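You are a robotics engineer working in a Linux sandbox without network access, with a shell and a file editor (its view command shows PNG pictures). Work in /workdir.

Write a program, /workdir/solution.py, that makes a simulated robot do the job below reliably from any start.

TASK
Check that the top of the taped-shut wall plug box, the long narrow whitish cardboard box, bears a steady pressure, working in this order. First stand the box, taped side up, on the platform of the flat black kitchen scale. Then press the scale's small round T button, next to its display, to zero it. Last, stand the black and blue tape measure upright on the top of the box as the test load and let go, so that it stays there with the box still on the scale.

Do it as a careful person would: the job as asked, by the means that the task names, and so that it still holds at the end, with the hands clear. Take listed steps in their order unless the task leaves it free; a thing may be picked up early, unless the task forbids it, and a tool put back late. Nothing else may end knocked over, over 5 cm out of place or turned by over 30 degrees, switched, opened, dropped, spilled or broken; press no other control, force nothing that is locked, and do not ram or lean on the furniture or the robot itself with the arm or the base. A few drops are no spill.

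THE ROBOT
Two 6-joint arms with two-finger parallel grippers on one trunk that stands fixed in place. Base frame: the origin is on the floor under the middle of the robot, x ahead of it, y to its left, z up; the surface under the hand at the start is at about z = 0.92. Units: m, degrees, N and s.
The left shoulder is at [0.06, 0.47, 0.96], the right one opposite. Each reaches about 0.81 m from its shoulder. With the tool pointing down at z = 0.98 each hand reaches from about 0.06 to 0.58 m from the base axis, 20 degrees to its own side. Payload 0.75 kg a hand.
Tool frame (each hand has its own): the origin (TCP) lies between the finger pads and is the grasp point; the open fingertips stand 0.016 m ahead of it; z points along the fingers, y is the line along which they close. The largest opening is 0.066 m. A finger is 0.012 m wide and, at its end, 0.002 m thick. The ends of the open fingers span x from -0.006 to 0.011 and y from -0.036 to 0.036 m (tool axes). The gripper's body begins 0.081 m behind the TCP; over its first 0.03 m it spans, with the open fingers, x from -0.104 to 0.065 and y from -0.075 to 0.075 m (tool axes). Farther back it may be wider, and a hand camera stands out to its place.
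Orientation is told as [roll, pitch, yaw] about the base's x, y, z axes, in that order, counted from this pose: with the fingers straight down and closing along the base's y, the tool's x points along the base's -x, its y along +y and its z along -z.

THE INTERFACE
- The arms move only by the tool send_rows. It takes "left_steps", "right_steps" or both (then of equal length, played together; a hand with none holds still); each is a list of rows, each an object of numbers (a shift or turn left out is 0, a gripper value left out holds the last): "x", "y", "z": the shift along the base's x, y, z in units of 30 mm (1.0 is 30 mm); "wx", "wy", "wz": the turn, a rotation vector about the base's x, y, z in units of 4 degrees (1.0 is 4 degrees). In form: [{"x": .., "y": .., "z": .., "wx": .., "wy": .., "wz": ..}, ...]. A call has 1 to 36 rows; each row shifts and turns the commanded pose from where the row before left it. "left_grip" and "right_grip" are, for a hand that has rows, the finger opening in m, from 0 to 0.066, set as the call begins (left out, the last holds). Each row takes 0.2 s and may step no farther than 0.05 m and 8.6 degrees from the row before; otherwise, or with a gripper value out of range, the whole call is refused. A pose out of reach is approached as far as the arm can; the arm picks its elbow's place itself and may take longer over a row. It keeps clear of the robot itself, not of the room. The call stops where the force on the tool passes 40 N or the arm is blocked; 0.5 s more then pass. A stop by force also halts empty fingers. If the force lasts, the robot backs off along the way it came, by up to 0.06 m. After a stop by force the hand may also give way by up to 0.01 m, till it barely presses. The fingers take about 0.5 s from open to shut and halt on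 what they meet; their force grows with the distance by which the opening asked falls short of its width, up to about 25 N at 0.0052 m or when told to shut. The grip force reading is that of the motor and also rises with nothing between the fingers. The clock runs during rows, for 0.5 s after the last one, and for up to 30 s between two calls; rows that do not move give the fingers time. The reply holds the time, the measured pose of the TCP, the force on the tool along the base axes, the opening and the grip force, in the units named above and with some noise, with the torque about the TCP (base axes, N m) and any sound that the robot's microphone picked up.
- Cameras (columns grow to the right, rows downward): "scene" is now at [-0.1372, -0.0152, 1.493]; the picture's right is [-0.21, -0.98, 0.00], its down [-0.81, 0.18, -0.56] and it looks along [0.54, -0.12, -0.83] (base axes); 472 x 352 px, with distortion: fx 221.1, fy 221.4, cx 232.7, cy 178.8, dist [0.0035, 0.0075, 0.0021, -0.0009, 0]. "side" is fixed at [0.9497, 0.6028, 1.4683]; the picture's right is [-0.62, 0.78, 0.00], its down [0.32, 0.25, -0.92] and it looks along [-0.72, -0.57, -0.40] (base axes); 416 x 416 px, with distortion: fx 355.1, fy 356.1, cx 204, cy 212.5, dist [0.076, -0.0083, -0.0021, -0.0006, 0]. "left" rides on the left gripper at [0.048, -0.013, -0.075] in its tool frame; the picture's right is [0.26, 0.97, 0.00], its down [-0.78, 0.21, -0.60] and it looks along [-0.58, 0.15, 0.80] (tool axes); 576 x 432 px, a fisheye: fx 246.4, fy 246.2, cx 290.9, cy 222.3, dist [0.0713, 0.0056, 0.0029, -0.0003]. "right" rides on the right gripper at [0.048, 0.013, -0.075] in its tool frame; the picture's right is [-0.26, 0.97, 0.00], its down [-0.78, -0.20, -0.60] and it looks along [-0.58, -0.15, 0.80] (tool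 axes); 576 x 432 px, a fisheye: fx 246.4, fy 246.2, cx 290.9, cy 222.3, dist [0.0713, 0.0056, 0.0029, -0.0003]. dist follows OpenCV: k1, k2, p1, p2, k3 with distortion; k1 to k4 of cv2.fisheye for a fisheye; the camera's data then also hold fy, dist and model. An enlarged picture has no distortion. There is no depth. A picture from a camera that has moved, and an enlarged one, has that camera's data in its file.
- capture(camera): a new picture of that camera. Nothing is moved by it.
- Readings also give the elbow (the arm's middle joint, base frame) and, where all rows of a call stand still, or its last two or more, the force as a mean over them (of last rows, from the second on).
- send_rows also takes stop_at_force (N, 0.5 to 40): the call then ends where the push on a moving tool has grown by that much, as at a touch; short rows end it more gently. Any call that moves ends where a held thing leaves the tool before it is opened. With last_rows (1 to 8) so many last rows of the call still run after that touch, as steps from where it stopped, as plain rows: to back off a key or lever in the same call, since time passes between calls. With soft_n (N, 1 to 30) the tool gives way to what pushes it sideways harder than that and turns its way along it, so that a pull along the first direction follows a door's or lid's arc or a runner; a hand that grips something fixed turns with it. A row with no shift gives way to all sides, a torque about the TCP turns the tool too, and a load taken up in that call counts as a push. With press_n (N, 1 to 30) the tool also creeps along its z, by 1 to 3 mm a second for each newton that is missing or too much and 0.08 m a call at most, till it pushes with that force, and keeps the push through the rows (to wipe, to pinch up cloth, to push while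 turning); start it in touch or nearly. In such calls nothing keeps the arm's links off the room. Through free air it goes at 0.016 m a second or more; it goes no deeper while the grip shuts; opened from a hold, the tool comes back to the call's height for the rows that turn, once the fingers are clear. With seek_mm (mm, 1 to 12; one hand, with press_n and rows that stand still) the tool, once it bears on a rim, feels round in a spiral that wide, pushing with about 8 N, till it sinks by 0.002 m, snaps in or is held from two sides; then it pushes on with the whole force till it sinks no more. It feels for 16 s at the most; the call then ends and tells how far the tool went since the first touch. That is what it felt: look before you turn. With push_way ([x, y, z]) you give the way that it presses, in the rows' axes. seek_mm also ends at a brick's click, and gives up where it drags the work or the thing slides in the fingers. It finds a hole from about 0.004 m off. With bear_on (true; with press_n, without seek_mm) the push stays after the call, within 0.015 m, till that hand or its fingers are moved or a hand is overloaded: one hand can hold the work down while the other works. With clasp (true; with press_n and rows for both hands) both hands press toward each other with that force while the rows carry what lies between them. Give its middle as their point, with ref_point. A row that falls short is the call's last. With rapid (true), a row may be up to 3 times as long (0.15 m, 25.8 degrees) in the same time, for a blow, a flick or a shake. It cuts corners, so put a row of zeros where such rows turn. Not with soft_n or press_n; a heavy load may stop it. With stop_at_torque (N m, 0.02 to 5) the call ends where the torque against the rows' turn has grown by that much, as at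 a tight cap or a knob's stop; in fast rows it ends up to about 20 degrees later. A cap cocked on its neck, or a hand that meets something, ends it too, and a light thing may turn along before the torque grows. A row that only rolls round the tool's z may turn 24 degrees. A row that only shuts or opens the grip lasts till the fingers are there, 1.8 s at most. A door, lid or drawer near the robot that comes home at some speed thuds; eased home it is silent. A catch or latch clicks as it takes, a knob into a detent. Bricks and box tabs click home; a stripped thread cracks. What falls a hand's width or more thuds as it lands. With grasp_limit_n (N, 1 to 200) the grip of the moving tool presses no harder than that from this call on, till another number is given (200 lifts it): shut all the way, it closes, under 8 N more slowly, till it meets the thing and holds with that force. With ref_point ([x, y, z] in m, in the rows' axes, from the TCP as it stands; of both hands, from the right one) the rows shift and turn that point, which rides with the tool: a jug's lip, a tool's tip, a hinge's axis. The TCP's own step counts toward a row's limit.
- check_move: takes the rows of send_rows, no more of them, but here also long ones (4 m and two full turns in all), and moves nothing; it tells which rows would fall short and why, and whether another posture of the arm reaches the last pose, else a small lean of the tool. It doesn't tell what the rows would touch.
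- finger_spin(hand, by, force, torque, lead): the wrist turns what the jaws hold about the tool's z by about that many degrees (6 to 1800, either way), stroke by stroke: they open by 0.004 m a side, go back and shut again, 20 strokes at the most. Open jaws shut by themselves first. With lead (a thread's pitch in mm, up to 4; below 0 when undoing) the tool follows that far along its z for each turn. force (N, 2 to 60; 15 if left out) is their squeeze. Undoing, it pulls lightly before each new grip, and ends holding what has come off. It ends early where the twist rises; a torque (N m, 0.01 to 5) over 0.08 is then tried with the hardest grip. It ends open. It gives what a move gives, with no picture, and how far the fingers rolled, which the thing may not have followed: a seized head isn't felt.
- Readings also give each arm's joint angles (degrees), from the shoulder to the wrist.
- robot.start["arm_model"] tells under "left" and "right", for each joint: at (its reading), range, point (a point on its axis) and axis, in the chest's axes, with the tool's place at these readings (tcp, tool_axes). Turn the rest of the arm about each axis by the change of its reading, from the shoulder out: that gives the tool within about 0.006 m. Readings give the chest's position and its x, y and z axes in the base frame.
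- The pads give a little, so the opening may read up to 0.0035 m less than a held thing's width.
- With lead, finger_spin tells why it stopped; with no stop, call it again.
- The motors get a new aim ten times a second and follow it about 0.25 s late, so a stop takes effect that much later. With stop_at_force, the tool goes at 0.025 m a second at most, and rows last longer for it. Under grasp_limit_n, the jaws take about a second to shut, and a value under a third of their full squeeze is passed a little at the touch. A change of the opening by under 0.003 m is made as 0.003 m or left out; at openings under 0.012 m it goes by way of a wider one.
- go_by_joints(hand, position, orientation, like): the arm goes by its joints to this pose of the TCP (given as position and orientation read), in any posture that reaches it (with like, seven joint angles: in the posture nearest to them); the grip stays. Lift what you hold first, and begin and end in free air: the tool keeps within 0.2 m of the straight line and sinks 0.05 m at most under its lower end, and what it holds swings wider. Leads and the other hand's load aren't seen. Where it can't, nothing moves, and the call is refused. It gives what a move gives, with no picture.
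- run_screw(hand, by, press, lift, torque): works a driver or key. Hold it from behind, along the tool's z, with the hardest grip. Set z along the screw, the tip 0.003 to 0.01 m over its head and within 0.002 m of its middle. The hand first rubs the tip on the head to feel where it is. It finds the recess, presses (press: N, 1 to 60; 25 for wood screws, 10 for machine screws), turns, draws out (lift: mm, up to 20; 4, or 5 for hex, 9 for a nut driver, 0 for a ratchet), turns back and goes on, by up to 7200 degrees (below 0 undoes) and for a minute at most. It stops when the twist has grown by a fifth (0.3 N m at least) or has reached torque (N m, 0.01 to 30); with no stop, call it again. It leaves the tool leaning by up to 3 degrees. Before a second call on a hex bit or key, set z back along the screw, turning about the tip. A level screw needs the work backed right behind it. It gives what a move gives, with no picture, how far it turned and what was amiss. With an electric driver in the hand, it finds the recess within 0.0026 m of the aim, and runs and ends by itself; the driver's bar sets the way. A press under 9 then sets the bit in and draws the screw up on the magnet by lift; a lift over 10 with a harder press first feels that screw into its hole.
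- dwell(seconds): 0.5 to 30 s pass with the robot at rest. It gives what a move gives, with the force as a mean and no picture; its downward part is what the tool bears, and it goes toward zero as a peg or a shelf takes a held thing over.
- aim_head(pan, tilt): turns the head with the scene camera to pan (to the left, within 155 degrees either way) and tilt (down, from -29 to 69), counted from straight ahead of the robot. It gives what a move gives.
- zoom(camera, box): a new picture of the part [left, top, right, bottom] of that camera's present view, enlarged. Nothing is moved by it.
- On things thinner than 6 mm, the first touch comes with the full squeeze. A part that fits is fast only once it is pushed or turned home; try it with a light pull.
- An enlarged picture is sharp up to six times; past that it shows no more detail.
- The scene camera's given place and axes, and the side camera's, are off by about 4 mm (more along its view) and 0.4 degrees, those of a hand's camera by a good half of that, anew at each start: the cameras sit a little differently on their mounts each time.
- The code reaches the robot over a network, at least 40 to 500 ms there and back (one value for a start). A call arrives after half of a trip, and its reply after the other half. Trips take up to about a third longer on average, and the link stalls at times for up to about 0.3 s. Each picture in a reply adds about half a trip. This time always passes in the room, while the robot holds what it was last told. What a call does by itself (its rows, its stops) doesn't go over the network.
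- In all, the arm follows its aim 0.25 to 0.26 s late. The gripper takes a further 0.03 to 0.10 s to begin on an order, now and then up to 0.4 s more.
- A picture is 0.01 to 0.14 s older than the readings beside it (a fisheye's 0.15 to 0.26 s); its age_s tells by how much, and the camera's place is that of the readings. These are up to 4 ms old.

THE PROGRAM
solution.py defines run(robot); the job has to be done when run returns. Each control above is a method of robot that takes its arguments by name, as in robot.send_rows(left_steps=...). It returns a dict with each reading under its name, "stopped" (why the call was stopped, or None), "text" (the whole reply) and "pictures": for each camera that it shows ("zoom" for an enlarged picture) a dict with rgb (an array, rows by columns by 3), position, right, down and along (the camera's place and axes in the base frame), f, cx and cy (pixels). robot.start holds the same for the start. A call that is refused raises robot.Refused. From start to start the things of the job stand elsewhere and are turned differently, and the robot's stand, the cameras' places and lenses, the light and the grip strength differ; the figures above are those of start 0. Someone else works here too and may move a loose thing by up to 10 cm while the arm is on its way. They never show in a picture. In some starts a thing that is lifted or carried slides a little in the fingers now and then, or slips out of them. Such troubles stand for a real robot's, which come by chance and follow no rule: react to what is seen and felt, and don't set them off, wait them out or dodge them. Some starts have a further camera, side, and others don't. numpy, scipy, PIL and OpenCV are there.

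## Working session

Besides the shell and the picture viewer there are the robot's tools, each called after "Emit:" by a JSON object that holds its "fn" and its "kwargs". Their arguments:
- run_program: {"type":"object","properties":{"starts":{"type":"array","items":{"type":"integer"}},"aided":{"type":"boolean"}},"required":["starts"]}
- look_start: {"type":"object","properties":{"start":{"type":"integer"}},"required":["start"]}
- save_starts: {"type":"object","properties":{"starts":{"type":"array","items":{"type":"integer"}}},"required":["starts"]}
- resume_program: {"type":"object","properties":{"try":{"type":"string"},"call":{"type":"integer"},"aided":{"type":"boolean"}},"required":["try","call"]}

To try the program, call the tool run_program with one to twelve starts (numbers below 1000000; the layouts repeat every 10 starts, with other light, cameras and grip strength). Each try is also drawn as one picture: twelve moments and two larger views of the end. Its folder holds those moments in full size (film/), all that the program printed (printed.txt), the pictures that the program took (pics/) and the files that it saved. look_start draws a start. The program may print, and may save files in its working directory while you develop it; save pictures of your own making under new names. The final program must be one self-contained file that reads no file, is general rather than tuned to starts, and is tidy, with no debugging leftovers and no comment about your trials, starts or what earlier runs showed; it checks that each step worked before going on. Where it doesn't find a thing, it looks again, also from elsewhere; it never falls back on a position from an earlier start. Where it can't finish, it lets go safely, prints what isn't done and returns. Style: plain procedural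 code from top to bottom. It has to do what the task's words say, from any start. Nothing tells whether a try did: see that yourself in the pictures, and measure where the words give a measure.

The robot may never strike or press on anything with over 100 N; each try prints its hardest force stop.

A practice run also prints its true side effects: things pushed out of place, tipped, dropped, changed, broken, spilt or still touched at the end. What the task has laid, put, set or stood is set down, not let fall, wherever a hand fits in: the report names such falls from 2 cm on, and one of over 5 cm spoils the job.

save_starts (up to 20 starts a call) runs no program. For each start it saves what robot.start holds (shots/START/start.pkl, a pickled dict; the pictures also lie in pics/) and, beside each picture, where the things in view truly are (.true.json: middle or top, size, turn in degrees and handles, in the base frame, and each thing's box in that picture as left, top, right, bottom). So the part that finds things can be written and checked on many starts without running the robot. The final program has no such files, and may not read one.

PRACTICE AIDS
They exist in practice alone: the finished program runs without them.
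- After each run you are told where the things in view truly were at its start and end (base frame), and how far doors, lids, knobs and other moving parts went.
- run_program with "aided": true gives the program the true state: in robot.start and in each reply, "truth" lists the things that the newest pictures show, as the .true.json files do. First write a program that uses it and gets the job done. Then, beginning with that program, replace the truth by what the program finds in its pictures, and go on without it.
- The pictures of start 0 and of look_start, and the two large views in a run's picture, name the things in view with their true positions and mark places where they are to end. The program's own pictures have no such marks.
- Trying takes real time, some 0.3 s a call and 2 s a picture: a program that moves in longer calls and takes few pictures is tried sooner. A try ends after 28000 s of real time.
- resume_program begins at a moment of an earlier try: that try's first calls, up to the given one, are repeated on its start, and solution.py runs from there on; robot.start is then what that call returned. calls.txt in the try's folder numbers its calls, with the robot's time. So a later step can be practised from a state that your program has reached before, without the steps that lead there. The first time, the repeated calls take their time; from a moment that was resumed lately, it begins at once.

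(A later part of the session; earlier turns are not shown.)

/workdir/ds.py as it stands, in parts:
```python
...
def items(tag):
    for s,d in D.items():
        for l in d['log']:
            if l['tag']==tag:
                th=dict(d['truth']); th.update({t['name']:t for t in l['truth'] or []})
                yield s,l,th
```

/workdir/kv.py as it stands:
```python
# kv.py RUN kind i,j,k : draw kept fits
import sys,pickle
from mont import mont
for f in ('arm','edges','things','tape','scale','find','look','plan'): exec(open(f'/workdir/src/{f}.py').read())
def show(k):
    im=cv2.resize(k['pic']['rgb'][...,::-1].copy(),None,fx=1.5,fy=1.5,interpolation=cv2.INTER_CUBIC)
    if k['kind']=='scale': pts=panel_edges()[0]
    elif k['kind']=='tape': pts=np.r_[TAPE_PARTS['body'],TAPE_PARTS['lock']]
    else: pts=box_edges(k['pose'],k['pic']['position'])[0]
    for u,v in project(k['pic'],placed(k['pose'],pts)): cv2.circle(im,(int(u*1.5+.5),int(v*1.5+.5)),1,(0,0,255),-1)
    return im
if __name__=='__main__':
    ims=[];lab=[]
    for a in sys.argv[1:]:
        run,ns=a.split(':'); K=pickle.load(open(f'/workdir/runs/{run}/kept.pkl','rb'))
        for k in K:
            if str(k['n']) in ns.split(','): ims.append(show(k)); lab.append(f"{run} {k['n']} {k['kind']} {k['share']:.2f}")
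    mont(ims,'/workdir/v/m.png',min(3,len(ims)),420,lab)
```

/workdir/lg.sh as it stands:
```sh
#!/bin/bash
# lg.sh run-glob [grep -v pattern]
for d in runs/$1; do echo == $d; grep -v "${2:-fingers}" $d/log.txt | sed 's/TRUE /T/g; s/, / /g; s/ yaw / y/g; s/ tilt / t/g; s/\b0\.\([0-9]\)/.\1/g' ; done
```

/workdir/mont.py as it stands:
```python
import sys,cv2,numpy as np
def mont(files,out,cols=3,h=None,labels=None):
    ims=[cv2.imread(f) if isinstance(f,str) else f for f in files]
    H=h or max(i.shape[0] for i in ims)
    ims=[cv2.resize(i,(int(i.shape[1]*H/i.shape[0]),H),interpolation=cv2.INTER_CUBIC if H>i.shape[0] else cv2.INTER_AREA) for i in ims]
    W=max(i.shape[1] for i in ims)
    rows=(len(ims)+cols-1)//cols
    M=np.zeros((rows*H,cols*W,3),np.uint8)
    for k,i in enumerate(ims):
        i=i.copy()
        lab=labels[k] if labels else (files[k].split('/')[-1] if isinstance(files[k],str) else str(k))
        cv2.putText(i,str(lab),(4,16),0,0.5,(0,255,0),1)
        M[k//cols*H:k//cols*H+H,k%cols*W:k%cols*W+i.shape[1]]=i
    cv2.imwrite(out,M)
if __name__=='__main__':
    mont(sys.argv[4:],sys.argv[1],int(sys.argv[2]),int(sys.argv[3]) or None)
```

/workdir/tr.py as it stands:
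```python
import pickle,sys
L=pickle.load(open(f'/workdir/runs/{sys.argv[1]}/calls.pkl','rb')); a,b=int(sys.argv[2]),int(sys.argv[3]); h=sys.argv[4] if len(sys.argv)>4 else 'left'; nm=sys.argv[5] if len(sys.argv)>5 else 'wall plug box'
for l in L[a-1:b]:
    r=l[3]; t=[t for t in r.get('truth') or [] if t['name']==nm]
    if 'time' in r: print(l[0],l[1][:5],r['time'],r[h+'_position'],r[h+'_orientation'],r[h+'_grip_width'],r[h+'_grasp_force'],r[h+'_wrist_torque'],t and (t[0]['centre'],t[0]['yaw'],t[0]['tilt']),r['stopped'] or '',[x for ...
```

Emit:
{"fn": "run_program", "kwargs": {"starts": [2,3,4,6,7,8,9,15], "aided": true}}

```text
start 2: the program ran to its end; ended at 221 s after 145 calls; force stops 0; side effects: none; picture: runs/012_start2/film.png
truly, at the start (base frame, m): wall plug box middle [0.324, 0.254, 0.965], turned 26.0 degrees; kitchen scale pan top [0.548, 0.0, 0.938], turned -90.0 degrees; kitchen scale tare button middle [0.444, -0.055, 0.939], slid to -0.0 (shut 0.0, open 0.002); tape measure middle [0.352, -0.126, 0.953], turned 39.0 degrees; kitchen scale middle [0.53, 0.0, 0.929], turned -90.0 degrees; right batten screw middle [0.584, 0.27, 0.975], slid to 0.0 (shut 0.0, open 0.022); middle batten screw middle [0.58, 0.38, 0.953], slid to 0.022 (shut 0.0, open 0.022); screw batten middle [0.58, 0.38, 0.942], turned -88.0 degrees
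truly, at the end (base frame, m): wall plug box middle [0.54, 0.006, 0.983], turned -52.0 degrees; kitchen scale pan top [0.548, 0.0, 0.938], turned -90.0 degrees; kitchen scale tare button middle [0.444, -0.055, 0.939], slid to -0.0 (shut 0.0, open 0.002); tape measure middle [0.54, 0.002, 1.061], turned 37.0 degrees; sanding block middle [0.55, -0.57, 0.936], turned -5.0 degrees; middle batten screw middle [0.58, 0.38, 0.953], slid to 0.022 (shut 0.0, open 0.022); screw batten middle [0.58, 0.38, 0.942], turned -88.0 degrees; microwave power dial middle [0.576, -0.841, 1.114], turned to 180.0 degrees (shut 0.0, open 180.0)
truly, parts that move: kitchen scale tare button slides from 0 (shut) to 2 (open) mm: -0 at the start, -0 to 2 on the way, -0 at the end; right batten screw slides from 0 (shut) to 22 (open) mm: 0 at the start, 0 to 0 on the way, 0 at the end; middle batten screw slides from 0 (shut) to 22 (open) mm: 22 at the start, 22 to 22 on the way, 22 at the end; left batten screw slides from 0 (shut) to 22 (open) mm: 0 at the start, 0 to 0 on the way, 0 at the end; microwave power dial turns from 0 (shut) to 180 (open) degrees: 180 at the start, 180 to 180 on the way, 180 at the end
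Done: the tape measure stands on the box on the zeroed scale.

start 3: the program ran to its end; ended at 328 s after 215 calls; force stops 0; side effects: none; picture: runs/012_start3/film.png
truly, at the start (base frame, m): wall plug box middle [0.449, 0.148, 0.965], turned -5.0 degrees; kitchen scale pan top [0.548, 0.0, 0.938], turned -90.0 degrees; kitchen scale tare button middle [0.444, -0.055, 0.939], slid to -0.0 (shut 0.0, open 0.002); tape measure middle [0.325, -0.235, 0.953], turned -38.0 degrees; kitchen scale middle [0.53, 0.0, 0.929], turned -90.0 degrees; right batten screw middle [0.584, 0.27, 0.975], slid to 0.0 (shut 0.0, open 0.022)
truly, at the end (base frame, m): wall plug box middle [0.538, 0.008, 0.983], turned -50.0 degrees; kitchen scale pan top [0.548, 0.0, 0.938], turned -90.0 degrees; kitchen scale tare button middle [0.444, -0.055, 0.939], slid to -0.0 (shut 0.0, open 0.002); tape measure middle [0.53, 0.015, 1.061], turned 50.0 degrees; left batten screw middle [0.576, 0.49, 0.975], slid to 0.0 (shut 0.0, open 0.022); sanding block middle [0.55, -0.57, 0.936], turned -5.0 degrees; screw batten middle [0.58, 0.38, 0.942], turned -88.0 degrees; microwave power dial middle [0.577, -0.84, 1.114], turned to 180.0 degrees (shut 0.0, open 180.0)
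truly, parts that move: kitchen scale tare button slides from 0 (shut) to 2 (open) mm: -0 at the start, -0 to 2 on the way, -0 at the end; right batten screw slides from 0 (shut) to 22 (open) mm: 0 at the start, 0 to 0 on the way, 0 at the end; left batten screw slides from 0 (shut) to 22 (open) mm: 0 at the start, 0 to 0 on the way, 0 at the end; microwave power dial turns from 0 (shut) to 180 (open) degrees: 180 at the start, 180 to 180 on the way, 180 at the end; middle batten screw slides from 0 (shut) to 22 (open) mm: 22 at the start, 22 to 22 on the way, 22 at the end
Done: the tape measure stands on the box on the zeroed scale.

start 4: the program ran to its end; ended at 247 s after 160 calls; force stops 0; side effects: none; picture: runs/012_start4/film.png
truly, at the start (base frame, m): wall plug box middle [0.301, 0.195, 0.965], turned -56.0 degrees; kitchen scale pan top [0.548, 0.0, 0.938], turned -90.0 degrees; kitchen scale tare button middle [0.444, -0.055, 0.939], slid to -0.0 (shut 0.0, open 0.002); tape measure middle [0.307, -0.214, 0.953], turned 178.0 degrees; kitchen scale middle [0.53, 0.0, 0.929], turned -90.0 degrees; right batten screw middle [0.584, 0.27, 0.975], slid to 0.0 (shut 0.0, open 0.022); screw batten middle [0.58, 0.38, 0.942], turned -88.0 degrees
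truly, at the end (base frame, m): wall plug box middle [0.538, 0.007, 0.983], turned -50.0 degrees; kitchen scale pan top [0.548, 0.0, 0.938], turned -90.0 degrees; kitchen scale tare button middle [0.444, -0.055, 0.939], slid to -0.0 (shut 0.0, open 0.002); tape measure middle [0.537, 0.01, 1.061], turned -139.0 degrees; sanding block middle [0.55, -0.57, 0.936], turned -5.0 degrees; screw batten middle [0.58, 0.38, 0.942], turned -88.0 degrees; microwave power dial middle [0.576, -0.841, 1.114], turned to 180.0 degrees (shut 0.0, open 180.0)
truly, parts that move: kitchen scale tare button slides from 0 (shut) to 2 (open) mm: -0 at the start, -0 to 2 on the way, -0 at the end; right batten screw slides from 0 (shut) to 22 (open) mm: 0 at the start, 0 to 0 on the way, 0 at the end; microwave power dial turns from 0 (shut) to 180 (open) degrees: 180 at the start, 180 to 180 on the way, 180 at the end; middle batten screw slides from 0 (shut) to 22 (open) mm: 22 at the start, 22 to 22 on the way, 22 at the end; left batten screw slides from 0 (shut) to 22 (open) mm: 0 at the start, 0 to 0 on the way, 0 at the end
Done: the tape measure stands on the box on the zeroed scale.

start 6: the program ran to its end; ended at 302 s after 181 calls; force stops 0; side effects: none; picture: runs/012_start6/film.png
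truly, at the start (base frame, m): wall plug box middle [0.496, 0.339, 0.965], turned -96.0 degrees; kitchen scale pan top [0.598, 0.05, 0.938], turned -90.0 degrees; kitchen scale tare button middle [0.494, -0.005, 0.939], slid to -0.0 (shut 0.0, open 0.002); tape measure middle [0.415, -0.211, 0.953], turned -7.0 degrees; sanding block middle [0.6, -0.52, 0.936], turned -5.0 degrees; kitchen scale middle [0.58, 0.05, 0.929], turned -90.0 degrees; right batten screw middle [0.634, 0.32, 0.975], slid to 0.0 (shut 0.0, open 0.022)
truly, at the end (base frame, m): wall plug box middle [0.589, 0.057, 0.983], turned -49.0 degrees; kitchen scale pan top [0.598, 0.05, 0.938], turned -90.0 degrees; kitchen scale tare button middle [0.494, -0.005, 0.939], slid to -0.0 (shut 0.0, open 0.002); tape measure middle [0.594, 0.058, 1.061], turned -39.0 degrees; sanding block middle [0.6, -0.52, 0.936], turned -5.0 degrees; left batten screw middle [0.626, 0.54, 0.975], slid to 0.0 (shut 0.0, open 0.022); screw batten middle [0.63, 0.43, 0.942], turned -88.0 degrees
truly, parts that move: kitchen scale tare button slides from 0 (shut) to 2 (open) mm: -0 at the start, -0 to 2 on the way, -0 at the end; right batten screw slides from 0 (shut) to 22 (open) mm: 0 at the start, 0 to 0 on the way, 0 at the end; left batten screw slides from 0 (shut) to 22 (open) mm: 0 at the start, 0 to 0 on the way, 0 at the end; microwave power dial turns from 0 (shut) to 180 (open) degrees: 180 at the start, 180 to 180 on the way, 180 at the end; middle batten screw slides from 0 (shut) to 22 (open) mm: 22 at the start, 22 to 22 on the way, 22 at the end; driver bit turns from 0 (shut) to 360 (open) degrees: 0 at the start, 0 to 0 on the way, 0 at the end; cordless screwdriver trigger slides from 0 (shut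) to 8 (open) mm: -0 at the start, -0 to -0 on the way, -0 at the end; driver direction switch turns from -10 (shut) to 10 (open) degrees: -10 at the start, -10 to -10 on the way, -10 at the end
Done: the tape measure stands on the box on the zeroed scale.

start 7: the program ran to its end; ended at 252 s after 162 calls; force stops 0; side effects: none; picture: runs/012_start7/film.png
truly, at the start (base frame, m): wall plug box middle [0.333, 0.248, 0.965], turned 109.0 degrees; kitchen scale pan top [0.548, 0.0, 0.938], turned -90.0 degrees; kitchen scale tare button middle [0.444, -0.055, 0.939], slid to -0.0 (shut 0.0, open 0.002); tape measure middle [0.434, -0.291, 0.953], turned -55.0 degrees; sanding block middle [0.55, -0.57, 0.936], turned -5.0 degrees; kitchen scale middle [0.53, 0.0, 0.929], turned -90.0 degrees; dented board middle [0.59, -0.32, 0.929], turned -89.0 degrees; right batten screw middle [0.584, 0.27, 0.975], slid to 0.0 (shut 0.0, open 0.022)
truly, at the end (base frame, m): wall plug box middle [0.54, 0.005, 0.983], turned 128.0 degrees; kitchen scale pan top [0.548, 0.0, 0.938], turned -90.0 degrees; kitchen scale tare button middle [0.444, -0.055, 0.939], slid to -0.0 (shut 0.0, open 0.002); tape measure middle [0.532, 0.003, 1.061], turned 37.0 degrees; sanding block middle [0.55, -0.57, 0.936], turned -5.0 degrees; screw batten middle [0.58, 0.38, 0.942], turned -88.0 degrees; dented board middle [0.59, -0.32, 0.929], turned -89.0 degrees; microwave power dial middle [0.577, -0.84, 1.114], turned to 180.0 degrees (shut 0.0, open 180.0)
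truly, parts that move: kitchen scale tare button slides from 0 (shut) to 2 (open) mm: -0 at the start, -0 to 2 on the way, -0 at the end; right batten screw slides from 0 (shut) to 22 (open) mm: 0 at the start, 0 to 0 on the way, 0 at the end; middle batten screw slides from 0 (shut) to 22 (open) mm: 22 at the start, 22 to 22 on the way, 22 at the end; microwave power dial turns from 0 (shut) to 180 (open) degrees: 180 at the start, 180 to 180 on the way, 180 at the end; left batten screw slides from 0 (shut) to 22 (open) mm: 0 at the start, 0 to 0 on the way, 0 at the end
Done: the tape measure stands on the box on the zeroed scale.

start 8: the program ran to its end; ended at 204 s after 135 calls; force stops 1, the hardest at 40 N; side effects: none; picture: runs/012_start8/film.png
truly, at the start (base frame, m): wall plug box middle [0.377, 0.143, 0.965], turned -178.0 degrees; kitchen scale pan top [0.548, -0.1, 0.938], turned -90.0 degrees; kitchen scale tare button middle [0.444, -0.155, 0.939], slid to -0.0 (shut 0.0, open 0.002); tape measure middle [0.439, -0.293, 0.953], turned -122.0 degrees; kitchen scale middle [0.53, -0.1, 0.929], turned -90.0 degrees; right batten screw middle [0.584, 0.17, 0.975], slid to 0.0 (shut 0.0, open 0.022); screw batten middle [0.58, 0.28, 0.942], turned -88.0 degrees; dented board middle [0.59, -0.42, 0.929], turned -89.0 degrees
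truly, at the end (base frame, m): wall plug box middle [0.539, -0.091, 0.983], turned 130.0 degrees; kitchen scale pan top [0.548, -0.1, 0.938], turned -90.0 degrees; kitchen scale tare button middle [0.444, -0.155, 0.939], slid to -0.0 (shut 0.0, open 0.002); tape measure middle [0.537, -0.087, 1.061], turned -140.0 degrees; left batten screw middle [0.576, 0.39, 0.975], slid to 0.0 (shut 0.0, open 0.022); sanding block middle [0.55, -0.67, 0.936], turned -5.0 degrees; dented board middle [0.59, -0.42, 0.929], turned -89.0 degrees; driver bit middle [0.715, 0.51, 1.134], turned to 0.0 degrees (shut 0.0, open 360.0)
truly, parts that move: kitchen scale tare button slides from 0 (shut) to 2 (open) mm: -0 at the start, -0 to 2 on the way, -0 at the end; right batten screw slides from 0 (shut) to 22 (open) mm: 0 at the start, 0 to 0 on the way, 0 at the end; driver bit turns from 0 (shut) to 360 (open) degrees: 0 at the start, 0 to 0 on the way, 0 at the end; left batten screw slides from 0 (shut) to 22 (open) mm: 0 at the start, 0 to 0 on the way, 0 at the end; middle batten screw slides from 0 (shut) to 22 (open) mm: 22 at the start, 22 to 22 on the way, 22 at the end
Done: the tape measure stands on the box on the zeroed scale.

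start 9: the program ran to its end; ended at 290 s after 145 calls; force stops 0; side effects: none; picture: runs/012_start9/film.png
truly, at the start (base frame, m): wall plug box middle [0.303, 0.226, 0.965], turned -109.0 degrees; kitchen scale pan top [0.548, 0.0, 0.938], turned -90.0 degrees; kitchen scale tare button middle [0.444, -0.055, 0.939], slid to -0.0 (shut 0.0, open 0.002); tape measure middle [0.358, -0.282, 0.953], turned -40.0 degrees; kitchen scale middle [0.53, 0.0, 0.929], turned -90.0 degrees
truly, at the end (base frame, m): wall plug box middle [0.54, 0.007, 0.983], turned -50.0 degrees; kitchen scale pan top [0.548, 0.0, 0.938], turned -90.0 degrees; kitchen scale tare button middle [0.444, -0.055, 0.939], slid to -0.0 (shut 0.0, open 0.002); tape measure middle [0.539, 0.005, 1.061], turned 39.0 degrees; sanding block middle [0.55, -0.57, 0.936], turned -5.0 degrees; screw batten middle [0.58, 0.38, 0.942], turned -88.0 degrees; microwave power dial middle [0.576, -0.841, 1.114], turned to 180.0 degrees (shut 0.0, open 180.0)
truly, parts that move: kitchen scale tare button slides from 0 (shut) to 2 (open) mm: -0 at the start, -0 to 2 on the way, -0 at the end; microwave power dial turns from 0 (shut) to 180 (open) degrees: 180 at the start, 180 to 180 on the way, 180 at the end; right batten screw slides from 0 (shut) to 22 (open) mm: 0 at the start, 0 to 0 on the way, 0 at the end; left batten screw slides from 0 (shut) to 22 (open) mm: 0 at the start, 0 to 0 on the way, 0 at the end
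Done: the tape measure stands on the box on the zeroed scale.

start 15: the program ran to its end; ended at 386 s after 216 calls; force stops 0; side effects: none; picture: runs/012_start15/film.png
truly, at the start (base frame, m): wall plug box middle [0.295, 0.211, 0.965], turned -118.0 degrees; kitchen scale pan top [0.548, 0.1, 0.938], turned -90.0 degrees; kitchen scale tare button middle [0.444, 0.045, 0.939], slid to -0.0 (shut 0.0, open 0.002); tape measure middle [0.332, -0.11, 0.953], turned 178.0 degrees; kitchen scale middle [0.53, 0.1, 0.929], turned -90.0 degrees; sanding block middle [0.55, -0.47, 0.936], turned -5.0 degrees; right batten screw middle [0.584, 0.37, 0.975], slid to 0.0 (shut 0.0, open 0.022); microwave timer dial middle [0.577, -0.74, 1.017], turned to -0.0 degrees (shut 0.0, open 300.0); decorator sponge middle [0.65, -0.55, 0.94]; dented board middle [0.59, -0.22, 0.929], turned -89.0 degrees
truly, at the end (base frame, m): wall plug box middle [0.547, 0.108, 0.983], turned -51.0 degrees; kitchen scale pan top [0.548, 0.1, 0.938], turned -90.0 degrees; kitchen scale tare button middle [0.444, 0.045, 0.939], slid to -0.0 (shut 0.0, open 0.002); tape measure middle [0.551, 0.107, 1.061], turned 131.0 degrees; sanding block middle [0.55, -0.47, 0.936], turned -5.0 degrees; microwave power dial middle [0.577, -0.74, 1.114], turned to 180.0 degrees (shut 0.0, open 180.0); screw batten middle [0.58, 0.48, 0.942], turned -88.0 degrees; right batten screw middle [0.584, 0.37, 0.975], slid to 0.0 (shut 0.0, open 0.022); microwave timer dial middle [0.577, -0.74, 1.017], turned to -0.0 degrees (shut 0.0, open 300.0)
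truly, parts that move: kitchen scale tare button slides from 0 (shut) to 2 (open) mm: -0 at the start, -0 to 2 on the way, -0 at the end; right batten screw slides from 0 (shut) to 22 (open) mm: 0 at the start, 0 to 0 on the way, 0 at the end; microwave timer dial turns from 0 (shut) to 300 (open) degrees: -0 at the start, -0 to -0 on the way, -0 at the end; left batten screw slides from 0 (shut) to 22 (open) mm: 0 at the start, 0 to 0 on the way, 0 at the end; microwave power dial turns from 0 (shut) to 180 (open) degrees: 180 at the start, 180 to 180 on the way, 180 at the end; middle batten screw slides from 0 (shut) to 22 (open) mm: 22 at the start, 22 to 22 on the way, 22 at the end
Done: the tape measure stands on the box on the zeroed scale.
```

```bash
cd /workdir && cp solution.py solution_012.txt && cat > odd.py <<'EOF'
import sys,glob,re
for d in sorted(glob.glob('/workdir/runs/'+sys.argv[1])):
    L=open(d+'/log.txt').read().splitlines(); seq=[]; odd=[]; mins={}
    for l in L:
        m=re.match(r'\[(\d+) ([\d.]+)\] (.*)',l)
        if not m: continue
        n,t,r=m.groups(); s=re.sub(r'\b0\.(\d)',r'.\1',r.replace(', ',' ').replace('TRUE ','T'))
        if r.startswith('ROUND'): seq.append('|'+r.split()[1][0])
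        elif r.startswith('plan'): seq.append(r.split()[1][0].upper()+r.split()[2][0])
        elif r.startswith('button'): seq.append('P')
        elif r.startswith('STOP'): odd.append(f'{n} {s[:70]}')
        elif r.startswith('held'):
            sh=eval(re.search(r'> (\[.*?\])',r).group(1)); e=eval(re.search(r'\] (\[.*?\])>',r).group(1))
            mins['held']=min(mins.get('held',1),max(sh))
            if max(sh)<0.75 or abs(e[1])>7: odd.append(f'{n} {s}')
        elif r.startswith(('hand sees','box','tape','scale','panel')):
            k=r.split(' <')[0].replace('hand sees ','h'); v=float(r.split('> ')[1].split()[0]); mins[k]=min(mins.get(k,1),v)
            if v<{'hscale':0.6,'tape':0.9,'htape':0.8}.get(k,0.75): odd.append(f'{n} {s}')
        elif r.startswith('fingers'):
            v=float(r.split()[-1]); mins['fing']=min(mins.get('fing',1),v)
        elif r.startswith('carried'):
            w=float(r.split('> ')[1].split()[0])
            if not (0.056<w<0.061 or 0.030<w<0.034): odd.append(f'{n} {s}')
        elif r.startswith('grip'):
            w=float(r.split()[1])
            if not (0.057<w<0.061 or 0.030<w<0.034): odd.append(f'{n} {s}')
    print('==',d.split('/')[-1],''.join(seq),' '.join(f'{k}={v:.2f}' for k,v in mins.items()))
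    for o in odd[:int(sys.argv[2]) if len(sys.argv)>2 else 14]: print('   ',o[:190])
EOF
python3 odd.py '012_*'
```

```text
== 012_start15 |zBl|lP|zTr|zTr|zTl|l scale=0.84 box=0.89 tape=0.00 fing=0.90 hbox=0.00 held=0.89 hscale=0.99 htape=0.95
    45 held <[.4501 .2144 1.0067] [.6 -11.9 128.9]> [.99] T[.449 .207 1.003] yaw -51.0 tilt 12 z [.938 1.069]
    131 tape <[.3534 .014 .9451] [-.2 .4 3.7]> 0
    198 hand sees box <[.5436 .1125 .9706] [-.0 -.0 128.3]> 0 T[.547 .108 .983] yaw -51.0 tilt 0 z [.938 1.028]
== 012_start2 |zBl|lP|zTr|l scale=0.96 box=0.91 tape=0.96 fing=0.83 hbox=0.76 held=0.86 hscale=0.85 htape=0.87
== 012_start3 |zBl|lP|zTr|zTr|zTr|l scale=0.97 box=0.84 tape=0.06 fing=0.90 hbox=0.54 held=0.85 hscale=0.86 htape=0.75
    48 held <[.5114 .0528 .9983] [.1 -18.1 128.6]> [.98] T[.504 .044 1.013] yaw -51.0 tilt 18 z [.938 1.087]
    134 STOP stopped in row 9 (right hand): the held thing left the tool; the 
    134 carried <[.3406 -.2266 1.0223] [177.9 60.4 150.1]> 0 T[.348 -.23 .953] yaw -51.0 tilt 1 z [.92 .987]
    142 tape <[.5633 .0042 1.0637] [-.1 .2 1.8]> .05935
    151 hand sees tape <[.3541 -.2375 .9571] [.7 .2 -50.5]> .751 T[.348 -.23 .953] yaw -51.0 tilt 1 z [.92 .987]
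    154 hand sees tape <[.3566 -.2387 .9566] [.9 .2 -49.4]> .7535 T[.348 -.23 .953] yaw -51.0 tilt 1 z [.92 .987]
    162 STOP stopped in row 2 (right hand): the held thing left the tool; the 
    162 carried <[.3558 -.2377 1.0114] [176.7 59.9 128.2]> 0 T[.355 -.227 .953] yaw -44.0 tilt 1 z [.92 .987]
    170 tape <[.6022 -.0079 1.0729] [.2 .1 .9]> .2075
    179 hand sees tape <[.3603 -.2351 .9574] [-.1 -.6 -43.8]> .7973 T[.355 -.227 .953] yaw -44.0 tilt 1 z [.92 .987]
    182 hand sees tape <[.3619 -.2353 .9571] [-.0 -.9 -43.4]> .764 T[.355 -.227 .953] yaw -44.0 tilt 1 z [.92 .987]
    199 hand sees box <[.5456 .0084 .9742] [1.9 3.2 132.0]> .5435 T[.538 .007 .983] yaw -50.0 tilt 0 z [.938 1.028]
== 012_start4 |zBl|lP|zTr|l scale=1.00 box=0.91 tape=0.98 fing=0.93 hbox=0.76 held=0.88 hscale=0.85 htape=0.93
    32 held <[.3809 .1718 1.0024] [-.1 -19.1 129.6]> [1.0] T[.374 .178 1.006] yaw -50.0 tilt 20 z [.929 1.082]
    34 held <[.3771 .1762 .9865] [-.7 -14.0 129.7]> [1.0] T[.37 .183 .989] yaw -50.0 tilt 15 z [.92 1.059]
    52 held <[.48 .071 1.0025] [-.2 -12.9 129.1]> [1.0] T[.47 .078 1.006] yaw -50.0 tilt 14 z [.938 1.074]
== 012_start6 |zBl|lP|zTr|zTl|l scale=0.85 box=0.82 tape=0.95 fing=0.90 hbox=0.57 held=0.90 hscale=0.99 htape=0.87
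    165 hand sees box <[.5901 .0657 .9798] [-.6 -.8 130.1]> .5667 T[.589 .057 .983] yaw -49.0 tilt 0 z [.938 1.028]
== 012_start7 |zBl|zBl|lP|zTr|l scale=0.99 box=0.07 tape=0.97 fing=0.86 hbox=0.06 held=0.94 hscale=0.92 htape=0.88
    17 hand sees box <[.3372 .2451 .971] [2.5 2.1 110.6]> .06329 T[.285 .169 .965] yaw 109.0 tilt 0 z [.92 1.01]
    23 box <[.5312 .0346 .9762] [.1 -.3 127.3]> .125
    23 box <[.5378 .024 .9761] [.5 -3.2 129.0]> .06667
    142 hand sees box <[.5447 .0086 .982] [-1.0 7.4 130.1]> .6 T[.54 .005 .983] yaw 128.0 tilt 0 z [.938 1.028]
== 012_start8 |zBl|lP|zTr|l scale=0.97 box=0.88 tape=0.57 fing=0.95 hbox=0.88 held=0.80 hscale=0.86 htape=0.95
    9 tape <[.4186 -.2872 .9654] [.1 .3 179.5]> .5691
    55 STOP stopped in row 1 (left hand): the force on the tool passed its li
== 012_start9 |zBl|lP|zTr|l scale=1.00 box=0.83 tape=0.96 fing=0.87 hbox=0.84 held=0.85 hscale=0.85 htape=0.80
```

```bash
cd /workdir && python3 tr.py 012_start3 128 137 right 'tape measure' | cut -c1-260; python3 tr.py 012_start3 158 164 right 'tape measure' | cut -c1-260;  python3 tr.py 012_start3 186 200 right 'tape measure' | cut -c1-200; python3 - <<'EOF'
import pickle
L=pickle.load(open('/workdir/runs/012_start3/calls.pkl','rb'))
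print(L[133][3]['text'][:900])
EOF
grep grip runs/012_start3/log.txt | cut -c1-200; cat runs/012_start3/printed.txt
```

```text
128 send_ 187.4 [0.3246, -0.2383, 0.9754] [-0.6, -60.6, -36.7] 0.0658 0.1 [-0.26, 0.05, -0.3] ([0.325, -0.235, 0.953], -38.0, 1)  []
129 send_ 188.2 [0.3282, -0.2406, 0.9668] [-0.6, -60.6, -36.7] 0.0658 0.1 [-0.26, 0.01, -0.28] ([0.325, -0.235, 0.953], -38.0, 1)  []
130 send_ 189.0 [0.329, -0.2409, 0.9658] [-0.2, -60.5, -37.1] 0.0658 0.0 [-0.27, 0.0, -0.35] ([0.325, -0.235, 0.953], -38.0, 1)  []
131 send_ 192.0 [0.3295, -0.2414, 0.9651] [-0.4, -60.6, -37.0] 0.0317 21.3 [-0.06, 0.18, -0.16] ([0.325, -0.234, 0.953], -37.0, 1)  []
132 send_ 193.4 [0.3305, -0.2425, 0.9911] [-4.4, -60.6, -33.1] 0.0317 21.5 [0.27, -0.02, 0.32] ([0.327, -0.236, 0.98], -37.0, 1)  []
133 send_ 194.4 [0.3298, -0.2424, 1.0038] [-0.5, -60.4, -36.5] 0.0317 21.7 [0.22, 0.18, 0.05] ([0.326, -0.236, 0.993], -37.0, 1)  []
134 send_ 197.2 [0.3406, -0.2266, 1.0223] [2.1, -60.4, -29.9] 0.0 18.8 [0.12, -0.04, 0.22] ([0.348, -0.23, 0.953], -51.0, 1) stopped in row 9 (right hand): the held thing left the tool; the commanded pose is now the measured one []
135 send_ 199.0 [0.3407, -0.2266, 1.0223] [2.1, -60.4, -29.9] 0.0658 0.1 [0.11, -0.04, 0.16] ([0.348, -0.23, 0.953], -51.0, 1)  []
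136 send_ 202.2 [0.3068, -0.2067, 1.0929] [-0.5, -61.0, -27.8] 0.0658 0.0 [0.22, -0.11, 0.36] ([0.348, -0.23, 0.953], -51.0, 1)  []
137 send_ 207.1 [0.2742, -0.5207, 1.1783] [0.4, -8.5, -11.2] 0.0658 0.1 [-0.16, -0.35, -0.09] ([0.348, -0.23, 0.953], -51.0, 1)  []
158 send_ 233.8 [0.3532, -0.2359, 0.9722] [3.7, -59.4, -52.6] 0.0658 0.1 [-0.24, 0.08, -0.29] ([0.348, -0.23, 0.953], -51.0, 1)  []
159 send_ 234.6 [0.3544, -0.2368, 0.9657] [1.9, -59.9, -51.2] 0.0658 0.1 [0.07, 0.08, -0.09] ([0.348, -0.23, 0.953], -51.0, 1)  []
160 send_ 237.7 [0.3545, -0.2367, 0.9647] [1.4, -60.1, -50.7] 0.032 21.7 [0.31, 0.16, 0.12] ([0.349, -0.228, 0.954], -49.0, 1)  []
161 send_ 239.3 [0.3549, -0.2354, 0.9891] [-3.3, -60.4, -46.4] 0.032 22.1 [0.36, 0.08, 0.24] ([0.35, -0.227, 0.979], -49.0, 1)  []
162 send_ 241.2 [0.3558, -0.2377, 1.0114] [3.3, -59.9, -51.8] 0.0 18.2 [0.23, -0.06, 0.25] ([0.355, -0.227, 0.953], -44.0, 1) stopped in row 2 (right hand): the held thing left the tool; the commanded pose is now the measured one []
163 send_ 243.5 [0.3558, -0.2376, 1.0114] [3.2, -59.9, -51.7] 0.0658 0.0 [-0.09, 0.08, -0.13] ([0.355, -0.227, 0.953], -44.0, 1)  []
164 send_ 246.5 [0.3321, -0.2059, 1.0822] [1.5, -60.5, -50.2] 0.0658 0.1 [0.32, 0.13, 0.27] ([0.355, -0.227, 0.953], -44.0, 1)  []
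186 send_ 278.1 [0.3584, -0.2318, 0.967] [0.2, -60.7, -43.5] 0.0658 0.2 [-0.21, 0.04, -0.29] ([0.355, -0.227, 0.953], -44.0, 1)  []
187 send_ 278.9 [0.3593, -0.2322, 0.9658] [-0.2, -60.9, -43.1] 0.0658 0.0 [0.1, 0.13, -0.01] ([0.355, -0.227, 0.953], -44.0, 1)  []
188 send_ 281.9 [0.3594, -0.2334, 0.9651] [-0.6, -61.1, -42.7] 0.0317 21.5 [0.3, 0.24, 0.11] ([0.355, -0.226, 0.953], -43.0, 1)  []
189 send_ 283.6 [0.3581, -0.2356, 0.9869] [-5.4, -61.1, -37.6] 0.0317 21.5 [0.35, 0.19, 0.22] ([0.354, -0.229, 0.976], -42.0, 2)  []
190 send_ 284.6 [0.3601, -0.2327, 1.0058] [-0.8, -60.7, -41.3] 0.0317 21.8 [0.12, 0.09, -0.1] ([0.357, -0.226, 0.995], -42.0, 1)  []
191 send_ 292.4 [0.417, -0.143, 1.0939] [4.8, -57.4, 33.0] 0.0317 21.6 [-0.36, 0.25, -0.13] ([0.411, -0.137, 1.092], 36.0, 2)  []
192 send_ 295.2 [0.4236, -0.1291, 1.1215] [6.2, -59.3, 44.5] 0.0317 21.2 [0.14, -0.34, -0.16] ([0.42, -0.127, 1.118], 48.0, 3)  []
193 send_ 296.2 [0.4277, -0.1306, 1.1177] [0.3, -61.0, 50.1] 0.0317 21.4 [-0.26, 0.32, 0.22] ([0.425, -0.129, 1.114], 48.0, 3)  []
194 dwell 297.3 [0.4274, -0.1302, 1.1172] [0.2, -61.1, 50.3] 0.0317 21.8 [-0.25, 0.29, 0.2] ([0.424, -0.129, 1.114], 48.0, 3)  []
196 send_ 302.1 [0.5353, 0.0049, 1.0871] [-0.5, -60.4, 50.7] 0.0317 21.4 [0.29, -0.23, -0.07] ([0.53, 0.009, 1.081], 49.0, 6)  []
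197 send_ 303.1 [0.5353, 0.0068, 1.0984] [-0.8, -60.6, 50.4] 0.0317 20.6 [0.29, -0.27, -0.07] ([0.53, 0.011, 1.092], 49.0, 7)  []
198 dwell 304.2 [0.5354, 0.0069, 1.0987] [-0.8, -60.6, 50.4] 0.0317 20.9 [0.12, -0.16, -0.05] ([0.53, 0.011, 1.093], 49.0, 7)  []
time: 197.2
left_position: [0.2695, 0.5222, 1.1837]
left_orientation: [-1.3, -10.0, 10.1]
left_ft_force: [-0.5, -0.1, -1.4]
left_wrist_torque: [-0.03, 0.14, -0.02]
left_grip_width: 0.066
left_grasp_force: 0.1
left_joint angles: [-16.2, -28.2, 0.0, 93.0, 2.5, 105.4, -5.4]
left_elbow: [-0.0259, 0.445, 1.252]
right_position: [0.3406, -0.2266, 1.0223]
right_orientation: [2.1, -60.4, -29.9]
right_ft_force: [-1.5, -1.8, -0.4]
right_wrist_torque: [0.12, -0.04, 0.22]
right_grip_width: 0.0
right_grasp_force: 18.8
right_joint angles: [68.7, 3.8, 0.0, 112.9, -60.8, 82.0, 117.3]
right_elbow: [0.0891, -0.3959, 1.255]
right joints allow a turn about the tool's z of: [50.0, -290.0]
chest position: [-0.0001, 0.0001, 0.9601]
chest axes: [[1.0, 0.0, 0.0], [0.0, 1.0, 0.0], [0.0, 0.0, 1.0]]
head pan, tilt: [0.1, 45.0]
stopped in row 9 (right hand): the held thing left the tool; the commanded pose is now the
[29 52.5] grip 0.0589 15 <[0.0323, -0.0, 0.0201] [178.6, 41.5, -1.0]> TRUE [0.449, 0.15, 0.965] yaw -6.0 tilt 0 z [0.92, 1.01]
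[131 192.0] grip 0.0317 21.3 <[-0.0041, -0.0, 0.0088] [-179.8, 60.5, -179.7]> TRUE [0.325, -0.234, 0.953] yaw -37.0 tilt 1 z [0.92, 0.987]
[160 237.7] grip 0.032 21.7 <[-0.0029, -0.0, 0.0091] [178.1, 59.9, 178.2]> TRUE [0.349, -0.228, 0.954] yaw -49.0 tilt 1 z [0.92, 0.987]
[188 281.9] grip 0.0317 21.5 <[-0.0039, 0.0, 0.0087] [-179.8, 60.9, -179.7]> TRUE [0.355, -0.226, 0.953] yaw -43.0 tilt 1 z [0.92, 0.987]
Done: the tape measure stands on the box on the zeroed scale.
```

View /workdir/runs/012_start3/film.png

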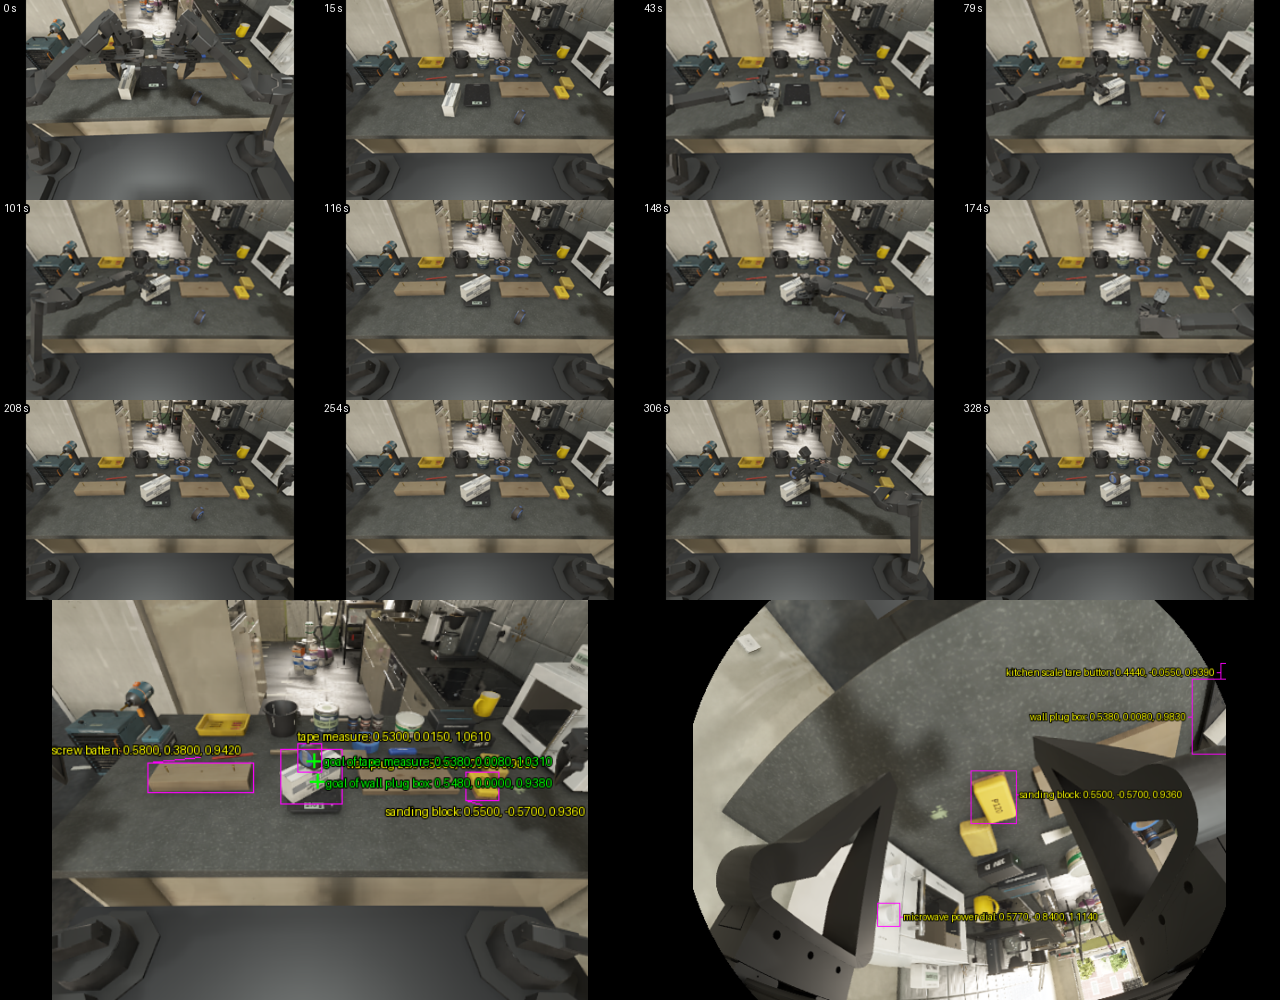

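```bash
cd /workdir && python3 kv.py 012_start15:194,198 012_start3:195,199 012_start6:165 012_start7:142; python3 tr.py 012_start8 46 60 | cut -c1-230; ./lg.sh 012_start8 'xxx' | sed -n '2,8p' | cut -c1-150; ./lg.sh 012_start15 | grep -A5 '^\[126\|^\[131' | cut -c1-150 | head -12
```

```text
48 send_ 77.0 [0.519, -0.0883, 1.0632] [-2.1, -56.7, -48.5] 0.0587 15.7 [-0.28, -0.19, -0.04] ([0.537, -0.095, 1.013], 129.0, 3)  []
51 send_ 79.2 [0.5216, -0.0875, 1.034] [-2.0, -55.5, -48.6] 0.0587 15.9 [0.5, 0.24, 0.02] ([0.541, -0.094, 0.984], 129.0, 2)  []
52 send_ 80.2 [0.5218, -0.0862, 1.036] [-2.2, -55.7, -48.4] 0.0587 15.8 [0.26, 0.14, 0.07] ([0.541, -0.093, 0.986], 129.0, 3)  []
55 send_ 82.8 [0.5208, -0.0844, 1.0343] [-2.4, -55.3, -48.2] 0.0587 15.6 [-0.25, -0.31, 0.03] ([0.54, -0.091, 0.985], 129.0, 3) stopped in row 1 (left hand): the force on the tool passed its limit at 40 N (the readings are from af
56 send_ 84.4 [0.5213, -0.0852, 1.0363] [-2.7, -55.8, -48.0] 0.0659 0.1 [0.22, 0.09, 0.01] ([0.539, -0.091, 0.983], 130.0, 0)  []
57 send_ 87.3 [0.4995, -0.0599, 1.0946] [-2.4, -54.0, -48.4] 0.0659 0.0 [-0.35, -0.23, -0.01] ([0.539, -0.091, 0.983], 130.0, 0)  []
58 send_ 94.3 [0.2751, 0.5218, 1.1989] [0.0, -11.4, 9.8] 0.0659 0.0 [0.14, -0.37, 0.09] ([0.539, -0.091, 0.983], 130.0, 0)  []
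[5 10.6] scale <[.5351 -.1023 .9341] [-.5 -.2 -.1]> .9744
[7 10.6] box <[.377 .1433 .9644] [.0 -.1 2.1]> .975
[9 10.6] tape <[.4186 -.2872 .9654] [.1 .3 179.5]> .5691
[10 10.6] tape <[.4358 -.2942 .9584] [.2 .1 -122.0]> .9925
[11 10.6] ROUND zero T[.377 .143 .965] y-178.0 t0 z [.92 1.01] T[.439 -.293 .953] y-122.0 t1 z [.92 .987]
[11 10.6] plan box left <[-.032 .0 .023] [180.0 55.0 180.0]> <[.5448 -.0924 .983] [.0 .0 -50.1]>
[15 26.2] fingers left [-.8 -1.3 1.0] .9683
[126 234.5] left T[.332 -.11 .953] y178.0 t1 z [.92 .987]
[129 234.5] box <[.5489 .1141 .9856] [-.6 .2 128.3]> .975
[131 234.5] tape <[.3534 .014 .9451] [-.2 .4 3.7]> 0
[132 234.5] tape <[.3311 -.1053 .9569] [.2 .0 177.4]> .9876
[133 234.5] ROUND zero T[.547 .108 .983] y-51.0 t0 z [.938 1.028] T[.332 -.11 .953] y178.0 t1 z [.92 .987]
[133 234.5] plan tape right <[.004 -.0 .01] [180.0 25.0 -.0]> <[.326 .0 .9535] [.0 .0 -180.0]>
[137 253.8] hand sees tape <[.3342 -.1287 .9522] [3.5 -2.3 176.8]> .981 T[.332 -.11 .953] y178.0 t1 z [.92 .987]
[137 253.8] off [-4.0 26.5 1.2]
```

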